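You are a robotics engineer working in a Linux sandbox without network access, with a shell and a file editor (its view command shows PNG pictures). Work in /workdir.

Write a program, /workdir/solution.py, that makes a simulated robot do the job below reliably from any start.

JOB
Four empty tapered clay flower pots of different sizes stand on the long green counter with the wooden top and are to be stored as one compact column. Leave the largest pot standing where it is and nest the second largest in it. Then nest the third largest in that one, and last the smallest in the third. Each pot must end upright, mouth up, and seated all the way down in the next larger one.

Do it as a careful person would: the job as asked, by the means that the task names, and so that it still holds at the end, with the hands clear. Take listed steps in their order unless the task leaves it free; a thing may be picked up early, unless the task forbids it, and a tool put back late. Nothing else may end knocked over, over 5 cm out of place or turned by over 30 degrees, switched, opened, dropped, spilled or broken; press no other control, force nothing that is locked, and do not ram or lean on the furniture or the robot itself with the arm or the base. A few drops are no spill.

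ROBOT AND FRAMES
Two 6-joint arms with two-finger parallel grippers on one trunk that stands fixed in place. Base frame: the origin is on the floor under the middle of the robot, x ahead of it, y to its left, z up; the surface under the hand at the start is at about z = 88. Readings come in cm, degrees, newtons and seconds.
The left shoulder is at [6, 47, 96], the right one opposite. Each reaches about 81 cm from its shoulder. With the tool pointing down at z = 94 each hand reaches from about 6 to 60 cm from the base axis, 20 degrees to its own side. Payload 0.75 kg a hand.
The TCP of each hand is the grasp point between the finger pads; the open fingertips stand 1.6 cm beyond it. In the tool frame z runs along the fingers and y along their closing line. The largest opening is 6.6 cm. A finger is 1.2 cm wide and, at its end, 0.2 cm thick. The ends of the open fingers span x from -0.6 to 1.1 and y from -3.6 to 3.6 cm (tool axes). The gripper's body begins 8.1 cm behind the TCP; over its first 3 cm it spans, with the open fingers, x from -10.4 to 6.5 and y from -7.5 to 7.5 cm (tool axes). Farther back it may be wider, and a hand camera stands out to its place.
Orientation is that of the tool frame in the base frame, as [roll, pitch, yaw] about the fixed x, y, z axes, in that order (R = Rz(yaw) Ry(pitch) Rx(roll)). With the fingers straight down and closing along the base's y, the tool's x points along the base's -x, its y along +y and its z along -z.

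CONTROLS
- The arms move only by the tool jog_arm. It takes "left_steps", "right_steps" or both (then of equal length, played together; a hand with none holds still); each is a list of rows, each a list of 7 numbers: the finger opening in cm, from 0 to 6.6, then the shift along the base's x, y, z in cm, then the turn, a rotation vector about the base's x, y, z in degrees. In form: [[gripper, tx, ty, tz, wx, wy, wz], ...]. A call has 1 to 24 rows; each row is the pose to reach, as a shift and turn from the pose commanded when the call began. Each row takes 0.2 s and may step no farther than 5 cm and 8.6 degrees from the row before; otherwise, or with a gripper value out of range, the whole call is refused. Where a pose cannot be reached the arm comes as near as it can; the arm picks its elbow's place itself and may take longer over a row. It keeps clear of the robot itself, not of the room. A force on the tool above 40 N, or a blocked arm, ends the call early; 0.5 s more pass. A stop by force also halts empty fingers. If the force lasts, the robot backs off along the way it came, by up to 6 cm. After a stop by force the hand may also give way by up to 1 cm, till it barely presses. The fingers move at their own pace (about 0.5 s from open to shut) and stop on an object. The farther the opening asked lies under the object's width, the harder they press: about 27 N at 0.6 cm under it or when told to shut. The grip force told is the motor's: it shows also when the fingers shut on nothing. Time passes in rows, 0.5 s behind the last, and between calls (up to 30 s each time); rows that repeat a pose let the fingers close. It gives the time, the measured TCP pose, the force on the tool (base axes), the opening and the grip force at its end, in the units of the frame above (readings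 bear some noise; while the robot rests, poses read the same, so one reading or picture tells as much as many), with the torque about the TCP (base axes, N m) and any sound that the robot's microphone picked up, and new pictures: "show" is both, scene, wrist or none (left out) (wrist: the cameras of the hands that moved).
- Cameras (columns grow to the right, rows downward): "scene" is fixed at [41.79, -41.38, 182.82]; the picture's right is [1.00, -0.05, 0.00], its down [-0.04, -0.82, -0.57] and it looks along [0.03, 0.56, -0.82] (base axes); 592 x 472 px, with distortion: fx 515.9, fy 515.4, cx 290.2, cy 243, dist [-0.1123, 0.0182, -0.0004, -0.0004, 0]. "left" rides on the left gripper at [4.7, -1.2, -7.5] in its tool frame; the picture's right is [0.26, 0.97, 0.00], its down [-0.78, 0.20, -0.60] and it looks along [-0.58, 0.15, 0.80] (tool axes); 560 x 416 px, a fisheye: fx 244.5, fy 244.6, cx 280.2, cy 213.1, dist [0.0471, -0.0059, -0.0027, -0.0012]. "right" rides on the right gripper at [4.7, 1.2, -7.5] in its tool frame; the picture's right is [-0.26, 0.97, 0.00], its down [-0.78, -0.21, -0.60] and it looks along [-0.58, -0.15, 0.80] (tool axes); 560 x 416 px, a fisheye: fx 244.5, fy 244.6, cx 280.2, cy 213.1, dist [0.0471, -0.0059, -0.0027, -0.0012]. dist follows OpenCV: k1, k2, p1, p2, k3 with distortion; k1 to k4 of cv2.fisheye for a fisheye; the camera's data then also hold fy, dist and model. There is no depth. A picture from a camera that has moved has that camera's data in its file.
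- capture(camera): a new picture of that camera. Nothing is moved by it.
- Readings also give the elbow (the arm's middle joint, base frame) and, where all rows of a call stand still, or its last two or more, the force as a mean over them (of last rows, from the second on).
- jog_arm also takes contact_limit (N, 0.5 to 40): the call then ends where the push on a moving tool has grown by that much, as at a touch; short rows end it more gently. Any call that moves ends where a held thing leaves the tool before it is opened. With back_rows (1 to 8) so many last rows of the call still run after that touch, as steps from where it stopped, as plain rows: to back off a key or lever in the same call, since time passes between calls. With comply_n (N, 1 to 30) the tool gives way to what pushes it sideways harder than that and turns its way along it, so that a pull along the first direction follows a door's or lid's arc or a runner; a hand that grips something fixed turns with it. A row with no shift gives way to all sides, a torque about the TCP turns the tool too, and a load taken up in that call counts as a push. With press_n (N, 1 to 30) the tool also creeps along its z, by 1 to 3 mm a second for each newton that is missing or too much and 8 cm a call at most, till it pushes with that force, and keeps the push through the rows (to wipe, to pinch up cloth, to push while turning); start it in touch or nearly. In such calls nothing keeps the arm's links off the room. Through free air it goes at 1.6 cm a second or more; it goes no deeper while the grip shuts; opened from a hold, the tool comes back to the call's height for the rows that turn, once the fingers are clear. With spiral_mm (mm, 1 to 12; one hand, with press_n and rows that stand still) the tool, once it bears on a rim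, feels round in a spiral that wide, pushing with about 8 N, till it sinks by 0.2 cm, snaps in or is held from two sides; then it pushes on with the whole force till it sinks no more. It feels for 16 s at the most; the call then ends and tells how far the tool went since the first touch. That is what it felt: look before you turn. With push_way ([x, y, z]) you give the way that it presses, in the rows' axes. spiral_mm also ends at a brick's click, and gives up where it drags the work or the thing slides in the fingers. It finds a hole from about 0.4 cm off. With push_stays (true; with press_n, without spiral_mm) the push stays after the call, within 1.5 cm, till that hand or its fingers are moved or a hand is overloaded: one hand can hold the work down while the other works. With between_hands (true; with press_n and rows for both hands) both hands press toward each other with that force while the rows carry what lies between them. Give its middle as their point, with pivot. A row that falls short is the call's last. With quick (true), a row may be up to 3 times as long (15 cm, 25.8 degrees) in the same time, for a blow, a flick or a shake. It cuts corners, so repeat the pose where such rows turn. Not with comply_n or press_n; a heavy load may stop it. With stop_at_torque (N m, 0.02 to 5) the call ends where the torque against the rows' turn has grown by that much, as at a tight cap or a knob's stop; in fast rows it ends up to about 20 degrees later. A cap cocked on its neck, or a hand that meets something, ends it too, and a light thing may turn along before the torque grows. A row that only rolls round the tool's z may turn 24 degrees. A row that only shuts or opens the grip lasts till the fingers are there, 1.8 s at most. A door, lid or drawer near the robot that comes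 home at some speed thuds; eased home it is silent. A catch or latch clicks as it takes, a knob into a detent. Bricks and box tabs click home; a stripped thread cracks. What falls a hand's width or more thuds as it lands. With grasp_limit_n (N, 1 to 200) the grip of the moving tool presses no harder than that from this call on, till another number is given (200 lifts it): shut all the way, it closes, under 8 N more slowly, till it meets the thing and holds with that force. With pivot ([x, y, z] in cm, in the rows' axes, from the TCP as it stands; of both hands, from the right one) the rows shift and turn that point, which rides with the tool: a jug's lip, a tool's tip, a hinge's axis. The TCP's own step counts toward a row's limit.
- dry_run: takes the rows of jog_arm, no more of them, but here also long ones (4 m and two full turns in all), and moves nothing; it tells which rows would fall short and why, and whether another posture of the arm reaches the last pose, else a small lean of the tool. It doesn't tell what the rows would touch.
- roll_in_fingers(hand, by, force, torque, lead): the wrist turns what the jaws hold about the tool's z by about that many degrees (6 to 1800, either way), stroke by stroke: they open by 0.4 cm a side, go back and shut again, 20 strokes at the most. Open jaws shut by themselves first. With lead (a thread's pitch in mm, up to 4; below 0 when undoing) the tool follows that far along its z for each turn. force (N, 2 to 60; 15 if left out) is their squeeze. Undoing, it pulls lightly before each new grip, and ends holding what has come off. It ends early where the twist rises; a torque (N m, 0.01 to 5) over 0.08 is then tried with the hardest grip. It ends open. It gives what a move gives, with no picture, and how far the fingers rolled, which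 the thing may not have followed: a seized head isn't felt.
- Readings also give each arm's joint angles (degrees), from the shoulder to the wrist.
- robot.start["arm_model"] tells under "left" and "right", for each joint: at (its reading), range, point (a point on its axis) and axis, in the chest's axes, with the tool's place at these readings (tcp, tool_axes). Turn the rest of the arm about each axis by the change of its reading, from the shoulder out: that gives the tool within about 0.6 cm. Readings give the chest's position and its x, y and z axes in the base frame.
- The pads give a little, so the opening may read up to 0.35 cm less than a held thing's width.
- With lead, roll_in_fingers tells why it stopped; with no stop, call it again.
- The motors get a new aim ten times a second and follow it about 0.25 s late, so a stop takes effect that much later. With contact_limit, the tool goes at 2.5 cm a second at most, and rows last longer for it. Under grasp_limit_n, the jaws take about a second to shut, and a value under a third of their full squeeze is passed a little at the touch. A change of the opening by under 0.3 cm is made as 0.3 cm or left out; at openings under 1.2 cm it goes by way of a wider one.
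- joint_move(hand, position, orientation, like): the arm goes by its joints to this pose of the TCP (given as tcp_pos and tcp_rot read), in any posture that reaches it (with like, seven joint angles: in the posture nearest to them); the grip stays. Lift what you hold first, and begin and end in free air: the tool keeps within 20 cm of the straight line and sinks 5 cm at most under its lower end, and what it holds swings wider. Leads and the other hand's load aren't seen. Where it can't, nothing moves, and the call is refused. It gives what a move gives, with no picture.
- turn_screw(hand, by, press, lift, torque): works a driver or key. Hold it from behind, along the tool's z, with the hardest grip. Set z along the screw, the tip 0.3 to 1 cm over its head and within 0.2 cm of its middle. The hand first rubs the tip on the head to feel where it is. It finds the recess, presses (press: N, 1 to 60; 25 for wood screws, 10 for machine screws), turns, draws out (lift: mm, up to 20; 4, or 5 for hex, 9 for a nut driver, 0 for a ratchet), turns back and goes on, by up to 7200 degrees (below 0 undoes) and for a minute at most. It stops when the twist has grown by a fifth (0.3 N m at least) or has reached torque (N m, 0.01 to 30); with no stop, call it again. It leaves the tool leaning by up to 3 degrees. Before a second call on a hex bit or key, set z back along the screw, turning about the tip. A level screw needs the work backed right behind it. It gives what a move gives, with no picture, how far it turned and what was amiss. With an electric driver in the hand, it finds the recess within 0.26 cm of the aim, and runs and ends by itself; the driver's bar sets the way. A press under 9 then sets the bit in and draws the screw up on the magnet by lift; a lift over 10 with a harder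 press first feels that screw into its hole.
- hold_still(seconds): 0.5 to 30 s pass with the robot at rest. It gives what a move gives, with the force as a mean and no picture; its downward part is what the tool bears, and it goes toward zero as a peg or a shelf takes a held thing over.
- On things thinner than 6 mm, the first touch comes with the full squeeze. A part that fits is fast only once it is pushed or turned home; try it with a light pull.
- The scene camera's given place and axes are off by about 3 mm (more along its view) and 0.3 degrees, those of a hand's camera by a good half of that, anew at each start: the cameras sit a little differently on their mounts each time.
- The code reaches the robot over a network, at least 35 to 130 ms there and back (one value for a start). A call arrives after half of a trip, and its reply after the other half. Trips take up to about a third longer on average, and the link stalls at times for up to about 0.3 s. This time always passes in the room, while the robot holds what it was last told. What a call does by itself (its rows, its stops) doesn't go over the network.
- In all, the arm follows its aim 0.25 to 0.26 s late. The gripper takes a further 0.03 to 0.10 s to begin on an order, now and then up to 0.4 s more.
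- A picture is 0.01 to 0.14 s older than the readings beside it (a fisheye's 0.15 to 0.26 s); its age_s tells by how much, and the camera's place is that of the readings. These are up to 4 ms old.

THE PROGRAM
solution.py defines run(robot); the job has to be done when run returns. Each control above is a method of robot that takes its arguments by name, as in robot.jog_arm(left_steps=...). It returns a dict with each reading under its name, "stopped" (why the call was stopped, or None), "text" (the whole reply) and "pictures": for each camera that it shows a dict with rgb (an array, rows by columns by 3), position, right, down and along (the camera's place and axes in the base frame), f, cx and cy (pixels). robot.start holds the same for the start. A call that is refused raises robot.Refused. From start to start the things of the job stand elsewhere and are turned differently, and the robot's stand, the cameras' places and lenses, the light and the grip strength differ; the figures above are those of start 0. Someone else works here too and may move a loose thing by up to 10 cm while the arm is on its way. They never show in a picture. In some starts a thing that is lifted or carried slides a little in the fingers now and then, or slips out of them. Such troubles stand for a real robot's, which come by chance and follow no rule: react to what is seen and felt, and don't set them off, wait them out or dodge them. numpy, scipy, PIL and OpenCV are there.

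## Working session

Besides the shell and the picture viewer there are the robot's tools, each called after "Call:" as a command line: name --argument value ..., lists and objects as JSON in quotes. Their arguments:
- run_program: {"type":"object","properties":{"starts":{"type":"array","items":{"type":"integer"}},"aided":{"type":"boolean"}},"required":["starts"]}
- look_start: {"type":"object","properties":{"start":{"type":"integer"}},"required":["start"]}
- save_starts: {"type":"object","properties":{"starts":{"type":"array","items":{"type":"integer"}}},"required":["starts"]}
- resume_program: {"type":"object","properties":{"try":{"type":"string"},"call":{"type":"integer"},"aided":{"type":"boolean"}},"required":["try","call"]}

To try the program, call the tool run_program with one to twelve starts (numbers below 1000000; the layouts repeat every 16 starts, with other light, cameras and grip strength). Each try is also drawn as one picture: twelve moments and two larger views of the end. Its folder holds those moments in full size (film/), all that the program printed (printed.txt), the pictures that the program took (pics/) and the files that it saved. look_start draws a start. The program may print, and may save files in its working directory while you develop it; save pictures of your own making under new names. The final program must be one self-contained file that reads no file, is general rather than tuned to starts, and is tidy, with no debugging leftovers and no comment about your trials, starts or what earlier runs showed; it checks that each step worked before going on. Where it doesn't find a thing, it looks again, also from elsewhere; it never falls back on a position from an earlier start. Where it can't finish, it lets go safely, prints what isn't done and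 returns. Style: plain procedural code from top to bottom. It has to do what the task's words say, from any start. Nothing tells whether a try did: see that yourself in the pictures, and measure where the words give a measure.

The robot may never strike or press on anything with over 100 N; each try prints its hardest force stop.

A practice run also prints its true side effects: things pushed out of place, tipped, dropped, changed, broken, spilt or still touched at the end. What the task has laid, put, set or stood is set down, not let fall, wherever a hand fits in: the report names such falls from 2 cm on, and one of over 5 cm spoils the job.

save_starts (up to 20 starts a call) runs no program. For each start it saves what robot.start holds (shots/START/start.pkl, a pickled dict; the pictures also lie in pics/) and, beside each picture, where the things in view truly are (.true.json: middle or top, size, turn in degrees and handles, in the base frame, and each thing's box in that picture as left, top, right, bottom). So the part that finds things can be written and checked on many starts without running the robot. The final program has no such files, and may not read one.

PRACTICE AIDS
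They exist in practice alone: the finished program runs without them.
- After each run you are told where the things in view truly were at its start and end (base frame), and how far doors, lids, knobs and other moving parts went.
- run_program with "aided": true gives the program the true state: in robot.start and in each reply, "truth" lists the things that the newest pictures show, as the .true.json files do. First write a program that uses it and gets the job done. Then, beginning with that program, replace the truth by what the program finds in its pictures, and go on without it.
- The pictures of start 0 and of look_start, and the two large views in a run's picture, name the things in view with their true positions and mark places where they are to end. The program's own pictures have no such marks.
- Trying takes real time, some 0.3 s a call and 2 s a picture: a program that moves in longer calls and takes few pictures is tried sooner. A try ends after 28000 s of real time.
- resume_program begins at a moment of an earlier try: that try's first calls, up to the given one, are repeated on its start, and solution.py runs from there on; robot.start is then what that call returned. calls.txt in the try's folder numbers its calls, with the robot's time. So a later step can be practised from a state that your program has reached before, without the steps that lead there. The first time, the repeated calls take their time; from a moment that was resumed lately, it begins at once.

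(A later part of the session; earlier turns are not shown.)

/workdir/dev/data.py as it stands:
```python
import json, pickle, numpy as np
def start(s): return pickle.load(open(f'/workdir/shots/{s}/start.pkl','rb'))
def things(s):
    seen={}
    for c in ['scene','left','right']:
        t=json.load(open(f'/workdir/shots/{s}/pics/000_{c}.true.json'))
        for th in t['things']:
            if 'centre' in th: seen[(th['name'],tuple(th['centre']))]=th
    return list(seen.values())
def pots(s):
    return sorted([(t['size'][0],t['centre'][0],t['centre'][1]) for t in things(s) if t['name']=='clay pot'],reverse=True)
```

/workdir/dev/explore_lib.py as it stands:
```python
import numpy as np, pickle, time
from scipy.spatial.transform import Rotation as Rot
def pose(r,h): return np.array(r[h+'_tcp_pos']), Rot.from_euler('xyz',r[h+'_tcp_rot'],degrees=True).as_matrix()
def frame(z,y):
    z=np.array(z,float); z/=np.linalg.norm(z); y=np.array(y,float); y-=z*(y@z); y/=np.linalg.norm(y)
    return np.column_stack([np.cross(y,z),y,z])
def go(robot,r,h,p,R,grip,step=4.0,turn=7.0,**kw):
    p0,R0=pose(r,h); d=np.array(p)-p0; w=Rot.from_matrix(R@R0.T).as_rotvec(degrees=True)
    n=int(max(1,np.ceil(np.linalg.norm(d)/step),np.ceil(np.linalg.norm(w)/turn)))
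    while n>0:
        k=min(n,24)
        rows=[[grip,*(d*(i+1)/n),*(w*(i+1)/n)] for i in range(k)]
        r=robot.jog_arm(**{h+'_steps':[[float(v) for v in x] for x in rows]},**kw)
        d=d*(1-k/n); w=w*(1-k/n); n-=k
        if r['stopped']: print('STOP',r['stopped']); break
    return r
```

```bash
cd /workdir; ls runs/002_start0 runs/002_start0/pics; head -c 2500 runs/002_start0/printed.txt; cat runs/002_start0/calls.txt | cut -c1-200; cat > dev/mont.py <<'EOF'
import sys, cv2, numpy as np
def mont(ims,out,cols=2,scale=1.0,gamma=1.0):
    ims=[cv2.imread(i) if isinstance(i,str) else i for i in ims]
    H=max(i.shape[0] for i in ims); W=max(i.shape[1] for i in ims)
    ims=[cv2.copyMakeBorder(i,0,H-i.shape[0],0,W-i.shape[1],0) for i in ims]
    while len(ims)%cols: ims.append(np.zeros_like(ims[0]))
    m=np.vstack([np.hstack(ims[i:i+cols]) for i in range(0,len(ims),cols)])
    if gamma!=1: m=(255*(m/255.)**gamma).astype(np.uint8)
    if scale!=1: m=cv2.resize(m,None,fx=scale,fy=scale,interpolation=cv2.INTER_CUBIC if scale>1 else cv2.INTER_AREA)
    cv2.imwrite(out,m)
if __name__=='__main__':
    mont(sys.argv[5:],sys.argv[1],int(sys.argv[2]),float(sys.argv[3]),float(sys.argv[4]))
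EOF
```

```text
runs/002_start0:
calls.txt
film
film.png
log.pkl
pics
printed.txt
solution.py

runs/002_start0/pics:
000_left.json
000_left.png
000_right.json
000_right.png
000_scene.json
000_scene.png
004_left.json
004_left.png
005_right.json
005_right.png
006_scene.json
006_scene.png
008_left.json
008_left.png
009_right.json
009_right.png
010_scene.json
010_scene.png
012_left.json
012_left.png
013_right.json
013_right.png
016_left.json
016_left.png
017_right.json
017_right.png
018_scene.json
018_scene.png
['Refused', 'start']
a clock: 5.3
left_tcp_pos: [36.06, 8.19, 115.44]
left_tcp_rot: [-178.1, 67.1, 92.5]
left_contact_force: [-12.3, 8.0, -6.9]
left_ft_torque: [0.04, -0.23, 0.35]
left_opening: 6.6
left_grip_force: 0.0
left_joint angles: [34.3, 0.7, 0.0, 94.5, 65.7, 56.1, -79.7]
left_elbow: [11.2, 43.39, 125.9]
right_tcp_pos: [34.59, -8.51, 113.08]
right_tcp_rot: [179.8, 0.0, 179.8]
right_contact_force: [-4.5, -6.6, -2.1]
right_ft_torque: [0.25, -0.26, -0.04]
right_opening: 6.6
right_grip_force: 0.1
right_joint angles: [53.3, 38.9, 0.0, 15.6, 0.2, 125.4, 53.6]
right_elbow: [20.0, -28.19, 115.59]
left joints allow a turn about the tool's z of: [90.0, -250.0]
chest position: [-0.01, -0.01, 95.99]
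chest axes: [[1.0, 0.0, 0.0], [0.0, 1.0, 0.0], [0.0, 0.0, 1.0]]
b clock: 6.6
left_tcp_pos: [36.01, 8.06, 115.5]
left_tcp_rot: [-178.9, 67.4, 91.4]
left_contact_force: [-10.2, 6.5, -3.8]
left_ft_torque: [0.05, -0.17, 0.3]
left_opening: 6.6
left_grip_force: 0.0
left_joint angles: [34.4, 0.9, 0.0, 94.3, 66.1, 56.1, -80.3]
left_elbow: [11.29, 43.42, 125.9]
right_tcp_pos: [34.68, -8.23, 112.68]
right_tcp_rot: [-180.0, 0.1, 172.8]
right_contact_force: [1.3, 0.8, 3.2]
right_ft_torque: [-0.27, 0.27, 0.07]
right_opening: 6.6
right_grip_force: 0.0
right_joint angles: [53.5, 40.3, 0.0, 13.7, -0.1, 126.0, 60.7]
right_elbow: [20.2, -27.7, 115.0]
right hand out of reach, approached as far as the arm can: row 2 (row 2: joint 5 at its end (1 is at the shoulder); short by 0.3 cm and 6.0 degrees)
right joints allow a turn about the tool's z of: [110.0, -230.0]
chest position: [-0.01, -0.01, 95.99]
chest axes: [[1.0, 0.0, 0.0], [0.0, 1.0, 0.0], [0.0, 0.0, 1.0]]
c clock: 7.8
left_tcp_pos: [36.0, 8.05, 115.52]
left_tcp_rot: [-179.0, 67.4, 91.4]
left_contact_force: [-9.6, 6.3, -3.4]
left_ft_torque: [0.09, -0.13, 0.28]
left_opening: 6.6
left_grip_force: 0.2
left_joint angles: [34.4, 0.9, 0.0, 94.3, 66.1, 56.1, -80.3]
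left_elbow: [11.29, 43.42, 125.9]
right_tcp_pos: [34.88, -7.74, 111.44]
right_tcp_rot: [-179.0, -0.1, 165.8]
right_contact_force: [-0.3, -0.7, -5.1]
right_ft_torque: [0.35, -0.13, 0.09]
right_opening: 2.99
right_grip_force: 0.0
right_joint angles: [53.8, 40.6, 0.0, 15.9, -0.3, 124.4, 67.7]
right_elbow: [20.21, -27.62, 114.93]
right hand out of reach, approached as far as the arm can: row 2 (row 2: joint 5 at its end (1 is at the shoulder); short by 0.4 cm and 7.0 degrees)
right joints allow a turn about the tool's z of: [100.0, -240.0]
chest position: [-0.01, -0.01, 95.99]
ch1 1.4 s jog_arm
2 5.3 s jog_arm
3 5.4 s capture
4 5.5 s capture
5 5.6 s capture
6 6.6 s jog_arm
7 6.6 s capture
8 6.7 s capture
9 6.8 s capture
10 7.8 s jog_arm
11 7.9 s capture
12 8.0 s capture
13 9.0 s jog_arm
14 10.5 s hold_still
15 10.6 s capture
16 10.7 s capture
17 10.8 s capture
18 10.9 s dry_run
```

```bash
cd /workdir; P=runs/002_start0/pics; python3 dev/mont.py tmp/a.png 2 1.3 0.6 $P/004_left.png $P/005_right.png $P/016_left.png $P/017_right.png
```

```text
(no output)
```

View /workdir/tmp/a.png

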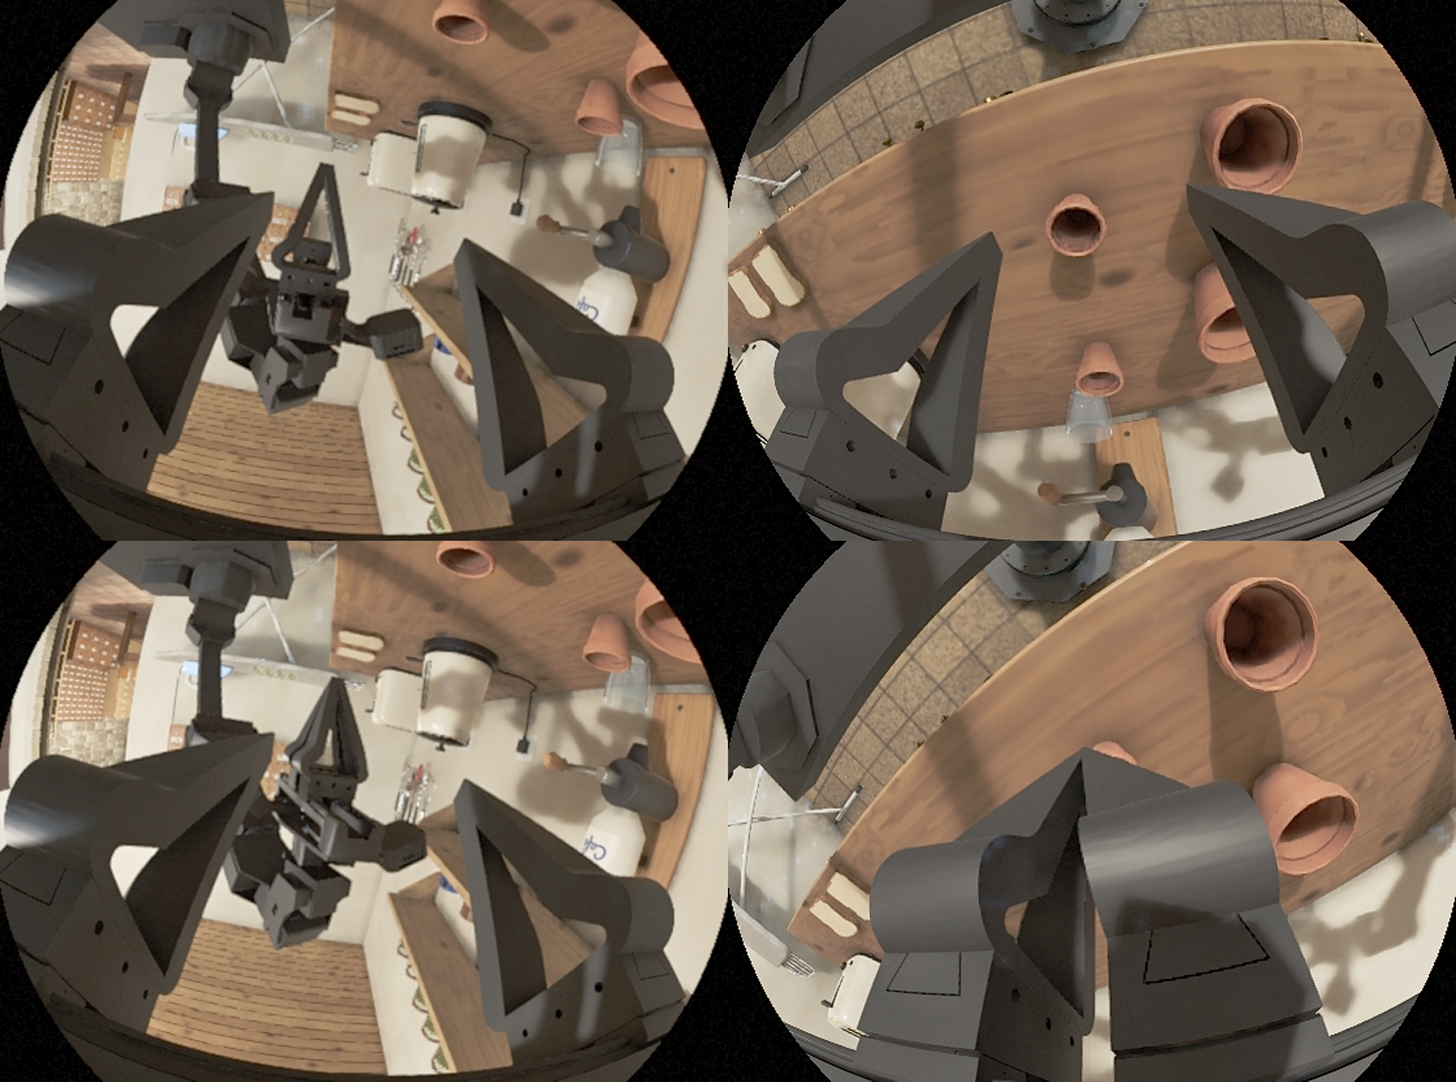

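```bash
cd /workdir; cat dev/explore_lib.py > solution.py; cat >> solution.py <<'EOF'
def run(robot):
    r=robot.start
    log=[]
    def snap(tag,cams):
        for c in cams:
            x=robot.capture(camera=c)
            log.append((tag,c,x['pictures'][c],{k:v for k,v in r.items() if k!='pictures'}))
        print(tag, r['left_tcp_pos'],r['left_tcp_rot'],r['right_tcp_pos'],r['right_tcp_rot'],r['right_opening'],r['stopped'])
    Z=[0,0,-1]
    r=go(robot,r,'right',[30,-10,108],frame(Z,[0,1,0]),6.6)
    r=go(robot,r,'left',[30,2,114],frame([0,-.85,-.35],[1,0,0]),6.6)
    r=go(robot,r,'left',[30,-2,114],frame([0,-1,-.05],[1,0,0]),6.6)
    r=robot.hold_still(seconds=1)
    snap('side',['left','right'])
    r=go(robot,r,'left',[30,6,114],frame([0,-1,-.05],[1,0,0]),6.6)
    for g in (5,3.5,2,1.0,0.5):
        r=go(robot,r,'right',[30,-10,108],frame(Z,[0,1,0]),g)
        r=robot.hold_still(seconds=1)
        snap('g%.1f'%g,['right'])
    r=go(robot,r,'right',[30,-10,108],frame(Z,[1,0,0]),1.5)
    r=go(robot,r,'left',[30,-2,114],frame([0,-1,-.05],[1,0,0]),6.6)
    r=robot.hold_still(seconds=1)
    snap('front',['left','right','scene'])
    r=go(robot,r,'left',[30,8,114],frame([0,-1,-.05],[1,0,0]),6.6)
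    r=go(robot,r,'right',[28,-22,110],frame(Z,[0,1,0]),6.6)
    # close views of the pots
    u=np.array([38.8-6,6.1-47,0]); u/=np.linalg.norm(u); v=np.cross([0,0,1],u)
    for th,back,z in ((0,0,104),(20,2,102),(45,4,101),(45,6,98),(65,6,99)):
        t=np.radians(th)
        r=go(robot,r,'left',np.array([38.8,6.1,z])-u*back,frame(u*np.sin(t)+[0,0,-np.cos(t)],v),6.6)
        r=robot.hold_still(seconds=1)
        snap('pot%d'%th,['left'])
    pickle.dump(log,open('log.pkl','wb'))
EOF
```

```text
(no output)
```

Call:
run_program --starts '[0]'

```text
start 0: the program ran to its end; ended at 51 s after 45 calls; force stops 0; side effects: none; picture: runs/003_start0/film.png
truly, at the start (base frame, cm): clay pot middle [38.8, 6.1, 92.0], turned 137.0 degrees; clay pot top [58.9, 3.8, 88.5], turned 113.0 degrees; clay pot middle [67.5, -15.3, 91.1], turned -100.0 degrees; clay pot top [38.8, 6.1, 88.5], turned 137.0 degrees; clay pot middle [43.6, -11.6, 90.7], turned -49.0 degrees; clay pot top [67.5, -15.3, 88.5], turned -100.0 degrees; batter jug middle [41.9, 54.8, 93.0], turned 30.0 degrees; coffee mill crank middle [70.5, -18.8, 109.5], turned to 0.0 degrees (shut 0.0, open 360.0); clay pot middle [58.9, 3.8, 92.9], turned 113.0 degrees
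truly, at the end (base frame, cm): clay pot middle [38.8, 6.1, 92.0], turned 137.0 degrees; clay pot top [58.9, 3.8, 88.5], turned 113.0 degrees; clay pot middle [67.5, -15.3, 91.1], turned -100.0 degrees; clay pot top [38.8, 6.1, 88.5], turned 137.0 degrees; clay pot middle [43.6, -11.6, 90.7], turned -49.0 degrees; clay pot top [67.5, -15.3, 88.5], turned -100.0 degrees; clay pot middle [58.9, 3.8, 92.9], turned 113.0 degrees; Bouchons drawer middle [54.2, 40.0, 75.6], slid to 0.0 (shut 0.0, open 40.9); coffee mill crank middle [70.5, -18.8, 109.5], turned to 0.0 degrees (shut 0.0, open 360.0); Bougies drawer middle [54.2, -20.0, 75.6], slid to 0.0 (shut 0.0, open 40.9)
truly, parts that move: coffee mill crank turns from 0 (shut) to 360 (open) degrees: 0 at the start, 0 to 0 on the way, 0 at the end; Bougies drawer slides from 0 (shut) to 409 (open) mm: 0 at the start, 0 to 0 on the way, 0 at the end; Bouchons drawer slides from 0 (shut) to 409 (open) mm: 0 at the start, 0 to 0 on the way, 0 at the end
side [30.14, -2.26, 114.67] [162.9, 87.6, 73.0] [29.87, -10.28, 108.23] [-180.0, 0.1, 179.8] 6.6 None
g5.0 [30.22, 5.71, 112.77] [-162.5, 86.1, 107.4] [30.01, -10.06, 107.96] [179.8, 0.2, 180.0] 4.99 None
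g3.5 [30.19, 5.73, 112.77] [-162.3, 86.1, 107.6] [29.97, -9.97, 107.88] [-179.9, -0.1, -179.9] 3.5 None
g2.0 [30.17, 5.76, 112.78] [-162.2, 86.1, 107.6] [29.98, -9.95, 107.9] [-179.9, -0.1, -179.9] 2.0 None
g1.0 [30.16, 5.78, 112.79] [-162.3, 86.1, 107.5] [30.01, -9.94, 107.91] [180.0, -0.1, -180.0] 0.99 None
g0.5 [30.15, 5.8, 112.81] [-162.5, 86.2, 107.3] [30.04, -9.94, 107.91] [-179.9, -0.1, -180.0] 0.59 None
front [29.45, -1.5, 114.76] [166.9, 87.5, 76.7] [30.01, -10.2, 108.24] [179.7, 1.4, 90.2] 1.5 None
pot0 [38.36, 6.62, 104.81] [-179.6, 0.4, 127.7] [28.16, -21.43, 109.65] [-179.4, -1.7, 179.7] 6.56 None
pot20 [37.66, 7.59, 100.5] [179.7, 18.3, 128.7] [28.16, -21.46, 109.66] [-179.4, -1.7, 179.7] 6.56 None
pot45 [36.34, 9.18, 101.46] [179.9, 45.2, 128.8] [28.14, -21.49, 109.66] [-179.4, -1.7, 179.7] 6.56 None
pot45 [34.96, 10.89, 98.12] [-179.9, 45.3, 128.8] [28.13, -21.51, 109.67] [-179.4, -1.7, 179.7] 6.56 None
pot65 [35.12, 10.77, 99.21] [-179.4, 65.0, 129.4] [28.12, -21.55, 109.68] [-179.4, -1.7, 179.7] 6.56 None
```

```bash
cd /workdir; cat > dev/geo.py <<'EOF'
import numpy as np, cv2
from scipy.spatial.transform import Rotation as Rot
def cam_R(p): 
    M=np.array([p['right'],p['down'],p['along']],float)
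    u,_,vt=np.linalg.svd(M); return u@vt
def proj_cam(p,X):
    x,y,z=X[...,0],X[...,1],X[...,2]; k=p['dist']
    if p['model']=='fisheye':
        r=np.hypot(x,y)+1e-12; t=np.arctan2(r,z); t2=t*t
        s=t*(1+t2*(k[0]+t2*(k[1]+t2*(k[2]+t2*k[3]))))/r
        a,b=x*s,y*s
    else:
        x=x/z;y=y/z;r2=x*x+y*y; s=1+r2*(k[0]+r2*(k[1]+r2*k[4]))
        a=x*s+2*k[2]*x*y+k[3]*(r2+2*x*x); b=y*s+k[2]*(r2+2*y*y)+2*k[3]*x*y
    return np.stack([p['f']*a+p['cx'],p['fy']*b+p['cy']],-1)
def proj(p,X): return proj_cam(p,(np.asarray(X,float)-p['position'])@cam_R(p).T)
def ray_cam(p,uv):
    uv=np.asarray(uv,float); a=(uv[...,0]-p['cx'])/p['f']; b=(uv[...,1]-p['cy'])/p['fy']; k=p['dist']
    d=np.hypot(a,b)+1e-12; t=d.copy()
    for _ in range(20):
        t2=t*t; t=d/(1+t2*(k[0]+t2*(k[1]+t2*(k[2]+t2*k[3]))))
    return np.stack([np.sin(t)*a/d,np.sin(t)*b/d,np.cos(t)],-1)
def pose(r,h): return np.array(r[h+'_tcp_pos']), Rot.from_euler('xyz',r[h+'_tcp_rot'],degrees=True).as_matrix()
EOF
cd dev; python3 -c "
import pickle, cv2, numpy as np
from mont import mont
L=pickle.load(open('../runs/003_start0/log.pkl','rb'))
print([(t,c) for t,c,_,_ in L])
g=lambda t,c,i=0:[p['rgb'][:,:,::-1] for tt,cc,p,_ in L if tt==t and cc==c][i]
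mont([g('side','left'),g('front','left'),g('pot0','left'),g('pot20','left'),g('pot45','left'),g('pot45','left',1)],'../tmp/a.png',2,1.25,0.65)
"
```

```text
[('side', 'left'), ('side', 'right'), ('g5.0', 'right'), ('g3.5', 'right'), ('g2.0', 'right'), ('g1.0', 'right'), ('g0.5', 'right'), ('front', 'left'), ('front', 'right'), ('front', 'scene'), ('pot0', 'left'), ('pot20', 'left'), ('pot45', 'left'), ('pot45', 'left'), ('pot65', 'left')]
```

View /workdir/tmp/a.png

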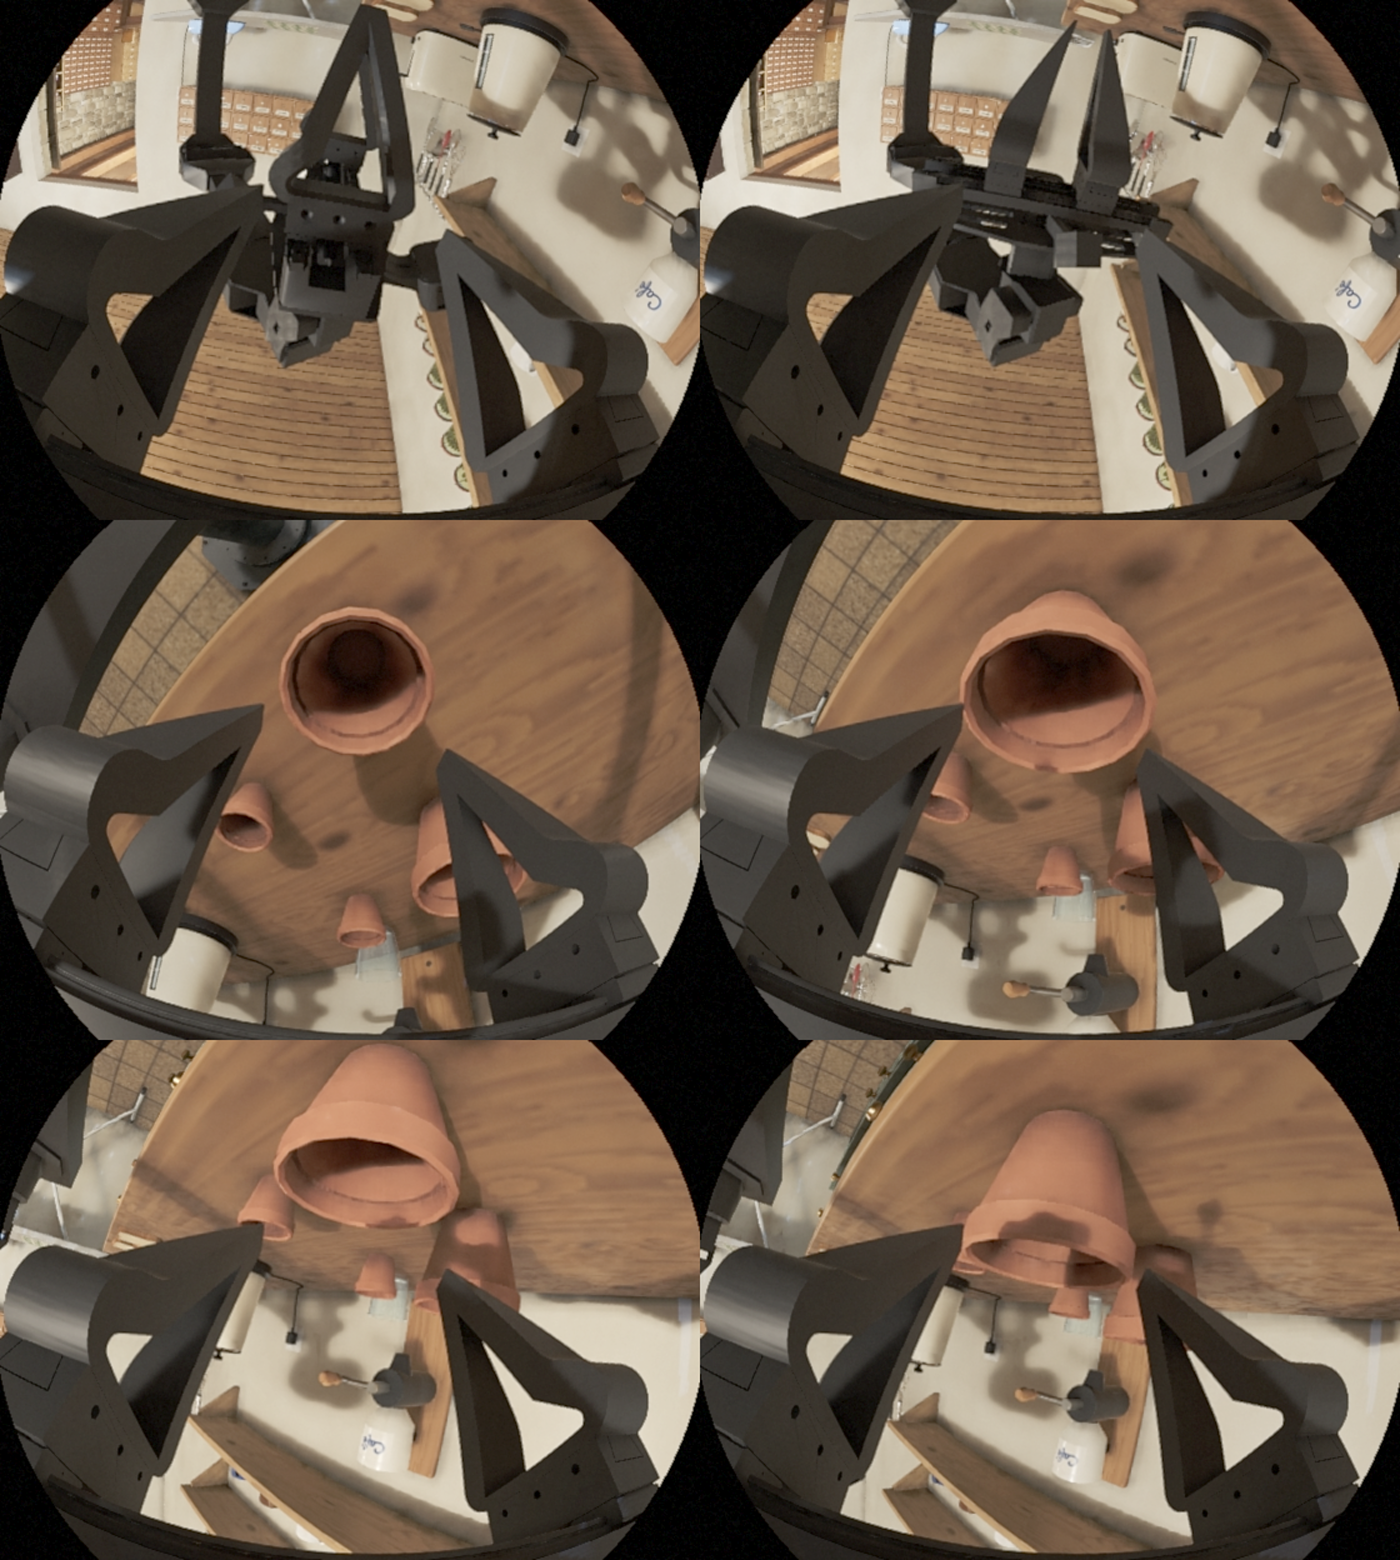

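```bash
cd /workdir/dev; python3 -c "
import pickle, cv2, numpy as np
from geo import *
from mont import mont
L=pickle.load(open('../runs/003_start0/log.pkl','rb'))
def get(t,c,i=0): return [(p,r) for tt,cc,p,r in L if tt==t and cc==c][i]
outs=[]
S=50
for tag in ('side','front'):
    p,r=get(tag,'left'); t,R=pose(r,'right')
    a=np.arange(-6,6,1/S); b=np.arange(-9,4,1/S); A,B=np.meshgrid(a,b)
    if tag=='side': X=np.stack([A,A*0+3.3,B],-1)
    else:
        print(R.T@(p['position']-t))
        X=np.stack([A*0,A,B],-1)
    uv=proj(p,t+X@R.T).astype(np.float32)
    im=cv2.remap(p['rgb'][:,:,::-1],uv[...,0],uv[...,1],cv2.INTER_CUBIC)
    im=(255*(im/255.)**.55).astype(np.uint8)
    for k in range(-6,7): cv2.line(im,((k+6)*S,0),((k+6)*S,13*S),(0,255,0) if k==0 else (255,200,0),1)
    for k in range(-9,5): cv2.line(im,(0,(k+9)*S),(12*S,(k+9)*S),(0,255,0) if k==0 else (255,200,0),1)
    outs.append(im)
mont(outs,'../tmp/a.png',2)
"
```

```text
[16.44858657 -1.75895092 -2.57188483]
```

View /workdir/tmp/a.png

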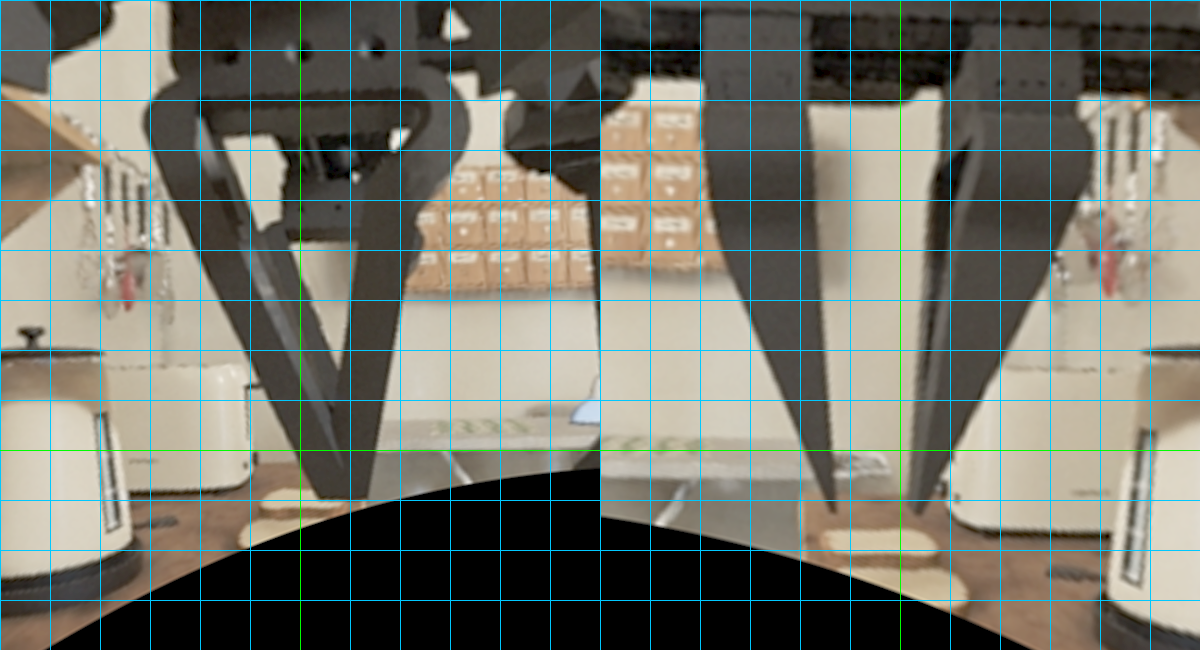

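```bash
cd /workdir/dev; python3 -c "
import pickle, cv2, numpy as np
from geo import *
from mont import mont
L=pickle.load(open('../runs/003_start0/log.pkl','rb'))
def get(t,c,i=0): return [(p,r) for tt,cc,p,r in L if tt==t and cc==c][i]
outs=[]
S=60
for tag,cam,g,sg in (('side','right',6.6,-1),('g3.5','right',3.5,-1),('g2.0','right',2.0,-1),('pot0','left',6.6,1)):
    p,r=get(tag,cam); t,R=pose(r,cam)
    print(R.T@(p['position']-t), R.T@p['along'],R.T@p['right'])
    a=np.arange(-3,3,1/S); b=np.arange(-4,3,1/S); A,B=np.meshgrid(a,b)
    X=np.stack([A,A*0+sg*(g/2+0.08*(1.6-B)),B],-1)
    uv=proj(p,t+X@R.T).astype(np.float32)
    im=cv2.remap(p['rgb'][:,:,::-1],uv[...,0],uv[...,1],cv2.INTER_CUBIC)
    im=(255*(im/255.)**.55).astype(np.uint8)
    for k in range(-3,4): cv2.line(im,((k+3)*S,0),((k+3)*S,13*S),(0,255,0) if k==0 else (255,200,0),1)
    for k in range(-4,4): cv2.line(im,(0,(k+4)*S),(12*S,(k+4)*S),(0,255,0) if k==0 else (255,200,0),1)
    outs.append(im)
for tag,cam,g,sg in (('side','right',6.6,-1),('g3.5','right',3.5,-1),('g1.0','right',1.0,-1),('pot0','left',6.6,1)):
    p,r=get(tag,cam); t,R=pose(r,cam)
    a=np.arange(-4.5,4.5,1.5/S); b=np.arange(-6,4.5,1.5/S); A,B=np.meshgrid(a,b)
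    X=np.stack([0.55+0.15*(1.6-B),A,B],-1)
    uv=proj(p,t+X@R.T).astype(np.float32)
    im=cv2.remap(p['rgb'][:,:,::-1],uv[...,0],uv[...,1],cv2.INTER_CUBIC)
    im=(255*(im/255.)**.55).astype(np.uint8)
    for k in range(-4,5): cv2.line(im,(int((k+4.5)*40),0),(int((k+4.5)*40),13*S),(0,255,0) if k==0 else (255,200,0),1)
    for k in range(-6,5): cv2.line(im,(0,(k+6)*40),(12*S,(k+6)*40),(0,255,0) if k==0 else (255,200,0),1)
    outs.append(im)
mont(outs,'../tmp/a.png',4)
o=[]
for tag,i in (('pot0',0),('pot45',0)):
    p,r=get(tag,'left',i); im=p['rgb'][:,:,::-1]
    o.append(cv2.resize(im[0:200,190:390],None,fx=3.5,fy=3.5,interpolation=cv2.INTER_CUBIC))
mont(o,'../tmp/b.png',2,1,0.7)
"
```

```text
[ 4.74120227  1.18341209 -7.42828627] [-0.5757301  -0.15128636  0.80350606] [-0.2559299   0.96669924 -0.00135332]
[ 4.73084157  1.22524589 -7.44390426] [-0.57483499 -0.15289828  0.80386603] [-2.57389569e-01  9.66253133e-01 -3.35656772e-04]
[ 4.73082411  1.22526334 -7.43390429] [-0.57503586 -0.15229881  0.80376463] [-0.25738817  0.96625174 -0.00113565]
[ 4.80312774 -1.26682861 -7.59505821] [-0.57598916  0.15126194  0.80340431] [0.25515952 0.96688755 0.00096878]
```

View /workdir/tmp/a.png

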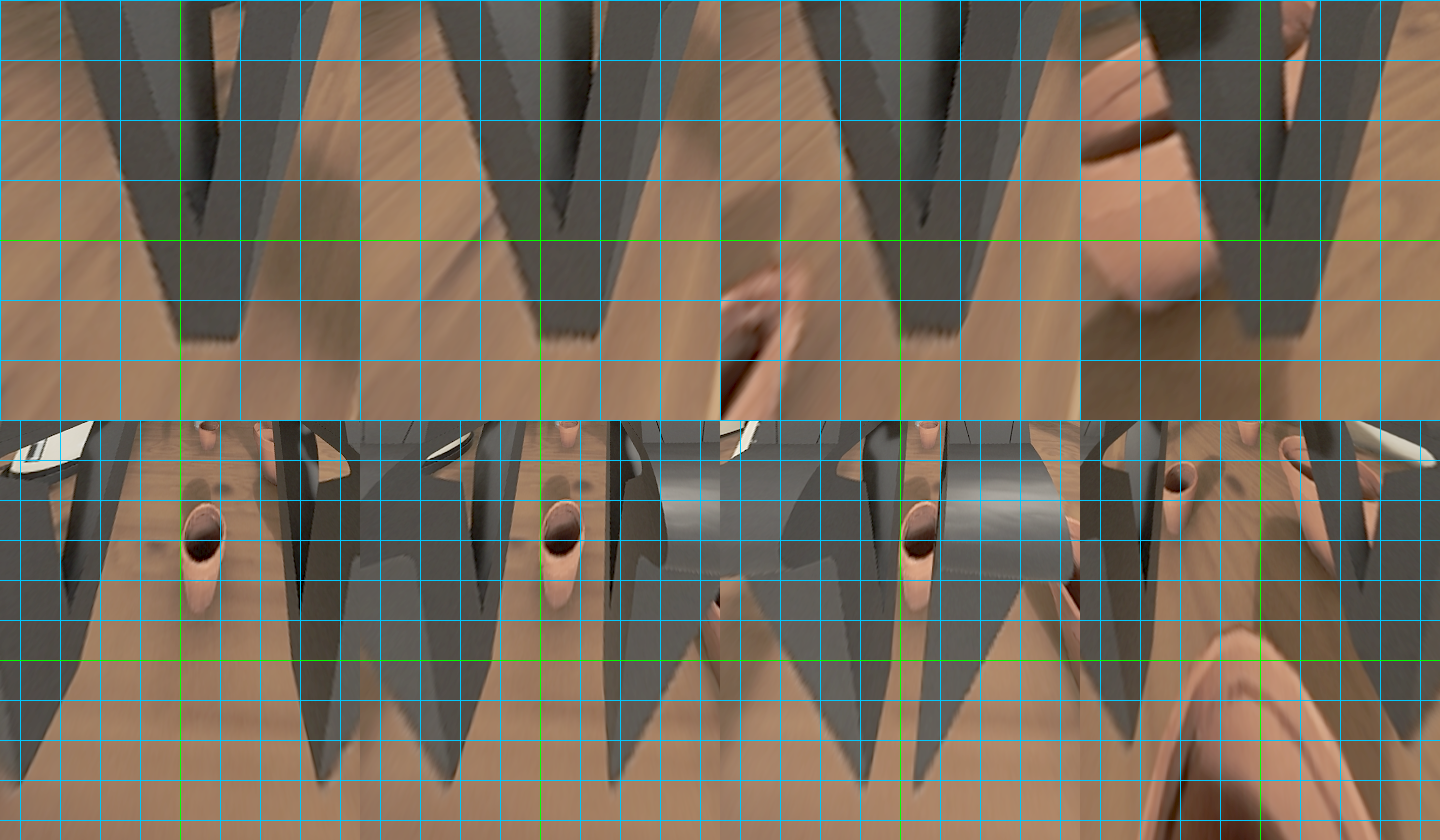

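View /workdir/tmp/b.png

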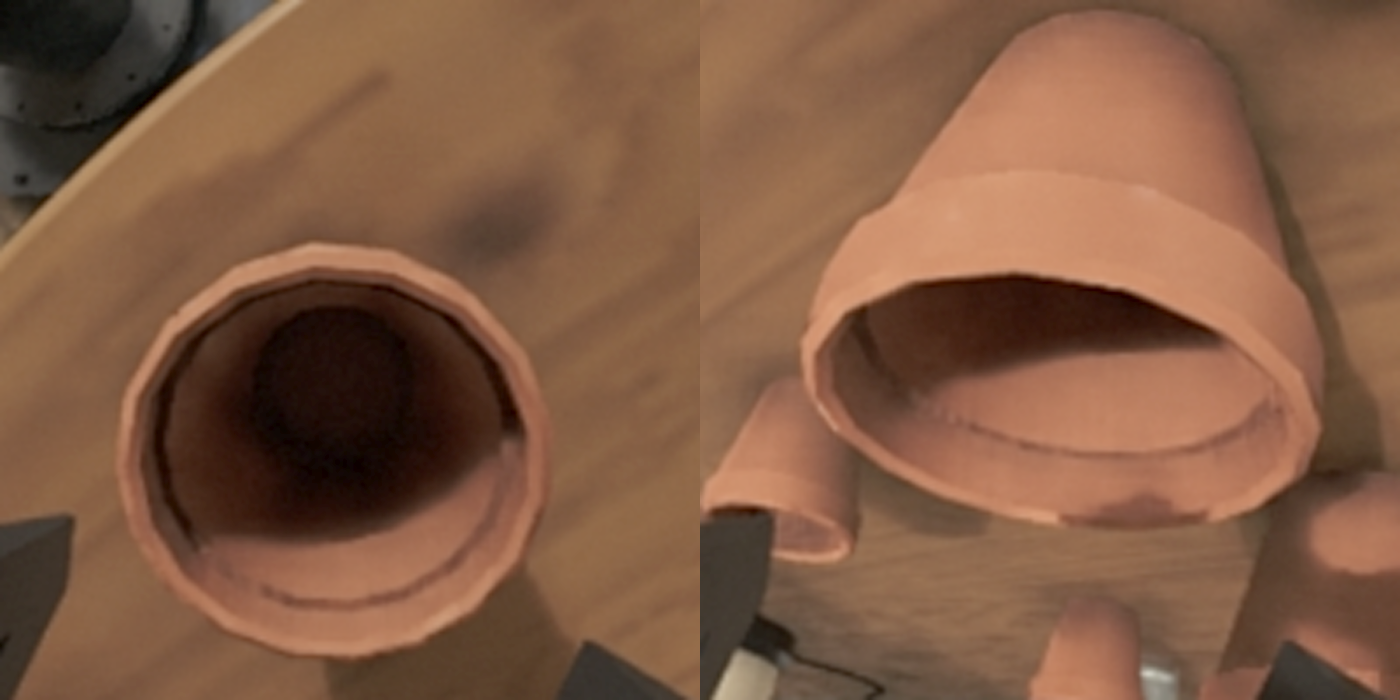

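```bash
cd /workdir/dev; python3 -c "
import pickle, cv2, numpy as np
from data import *
from mont import mont
from geo import *
o=[]
def feats(rgb):
    f=cv2.GaussianBlur(rgb.astype(np.float32),(0,0),0.8)
    l=np.log(f+6)
    return l[...,0]-l[...,1], l[...,1]-l[...,2], f
for s,c in ((6,'scene'),(2,'scene'),(9,'scene'),(9,'right'),(14,'right'),(5,'left')):
    rgb=start(s)['pictures'][c]['rgb']; a,b,f=feats(rgb)
    hue=(f[...,0]-f[...,1])/(f[...,0]-f[...,2]+4)
    v=lambda x,lo,hi: cv2.applyColorMap((np.clip((x-lo)/(hi-lo),0,1)*255).astype(np.uint8),cv2.COLORMAP_TURBO)
    o+=[rgb[:,:,::-1],v(a,0.1,0.9),v(a-0.8*b,-0.2,0.5)]
mont(o[:9],'../tmp/a.png',3,0.8)
mont(o[9:],'../tmp/b.png',3,0.8)
"
```

```text
(no output)
```

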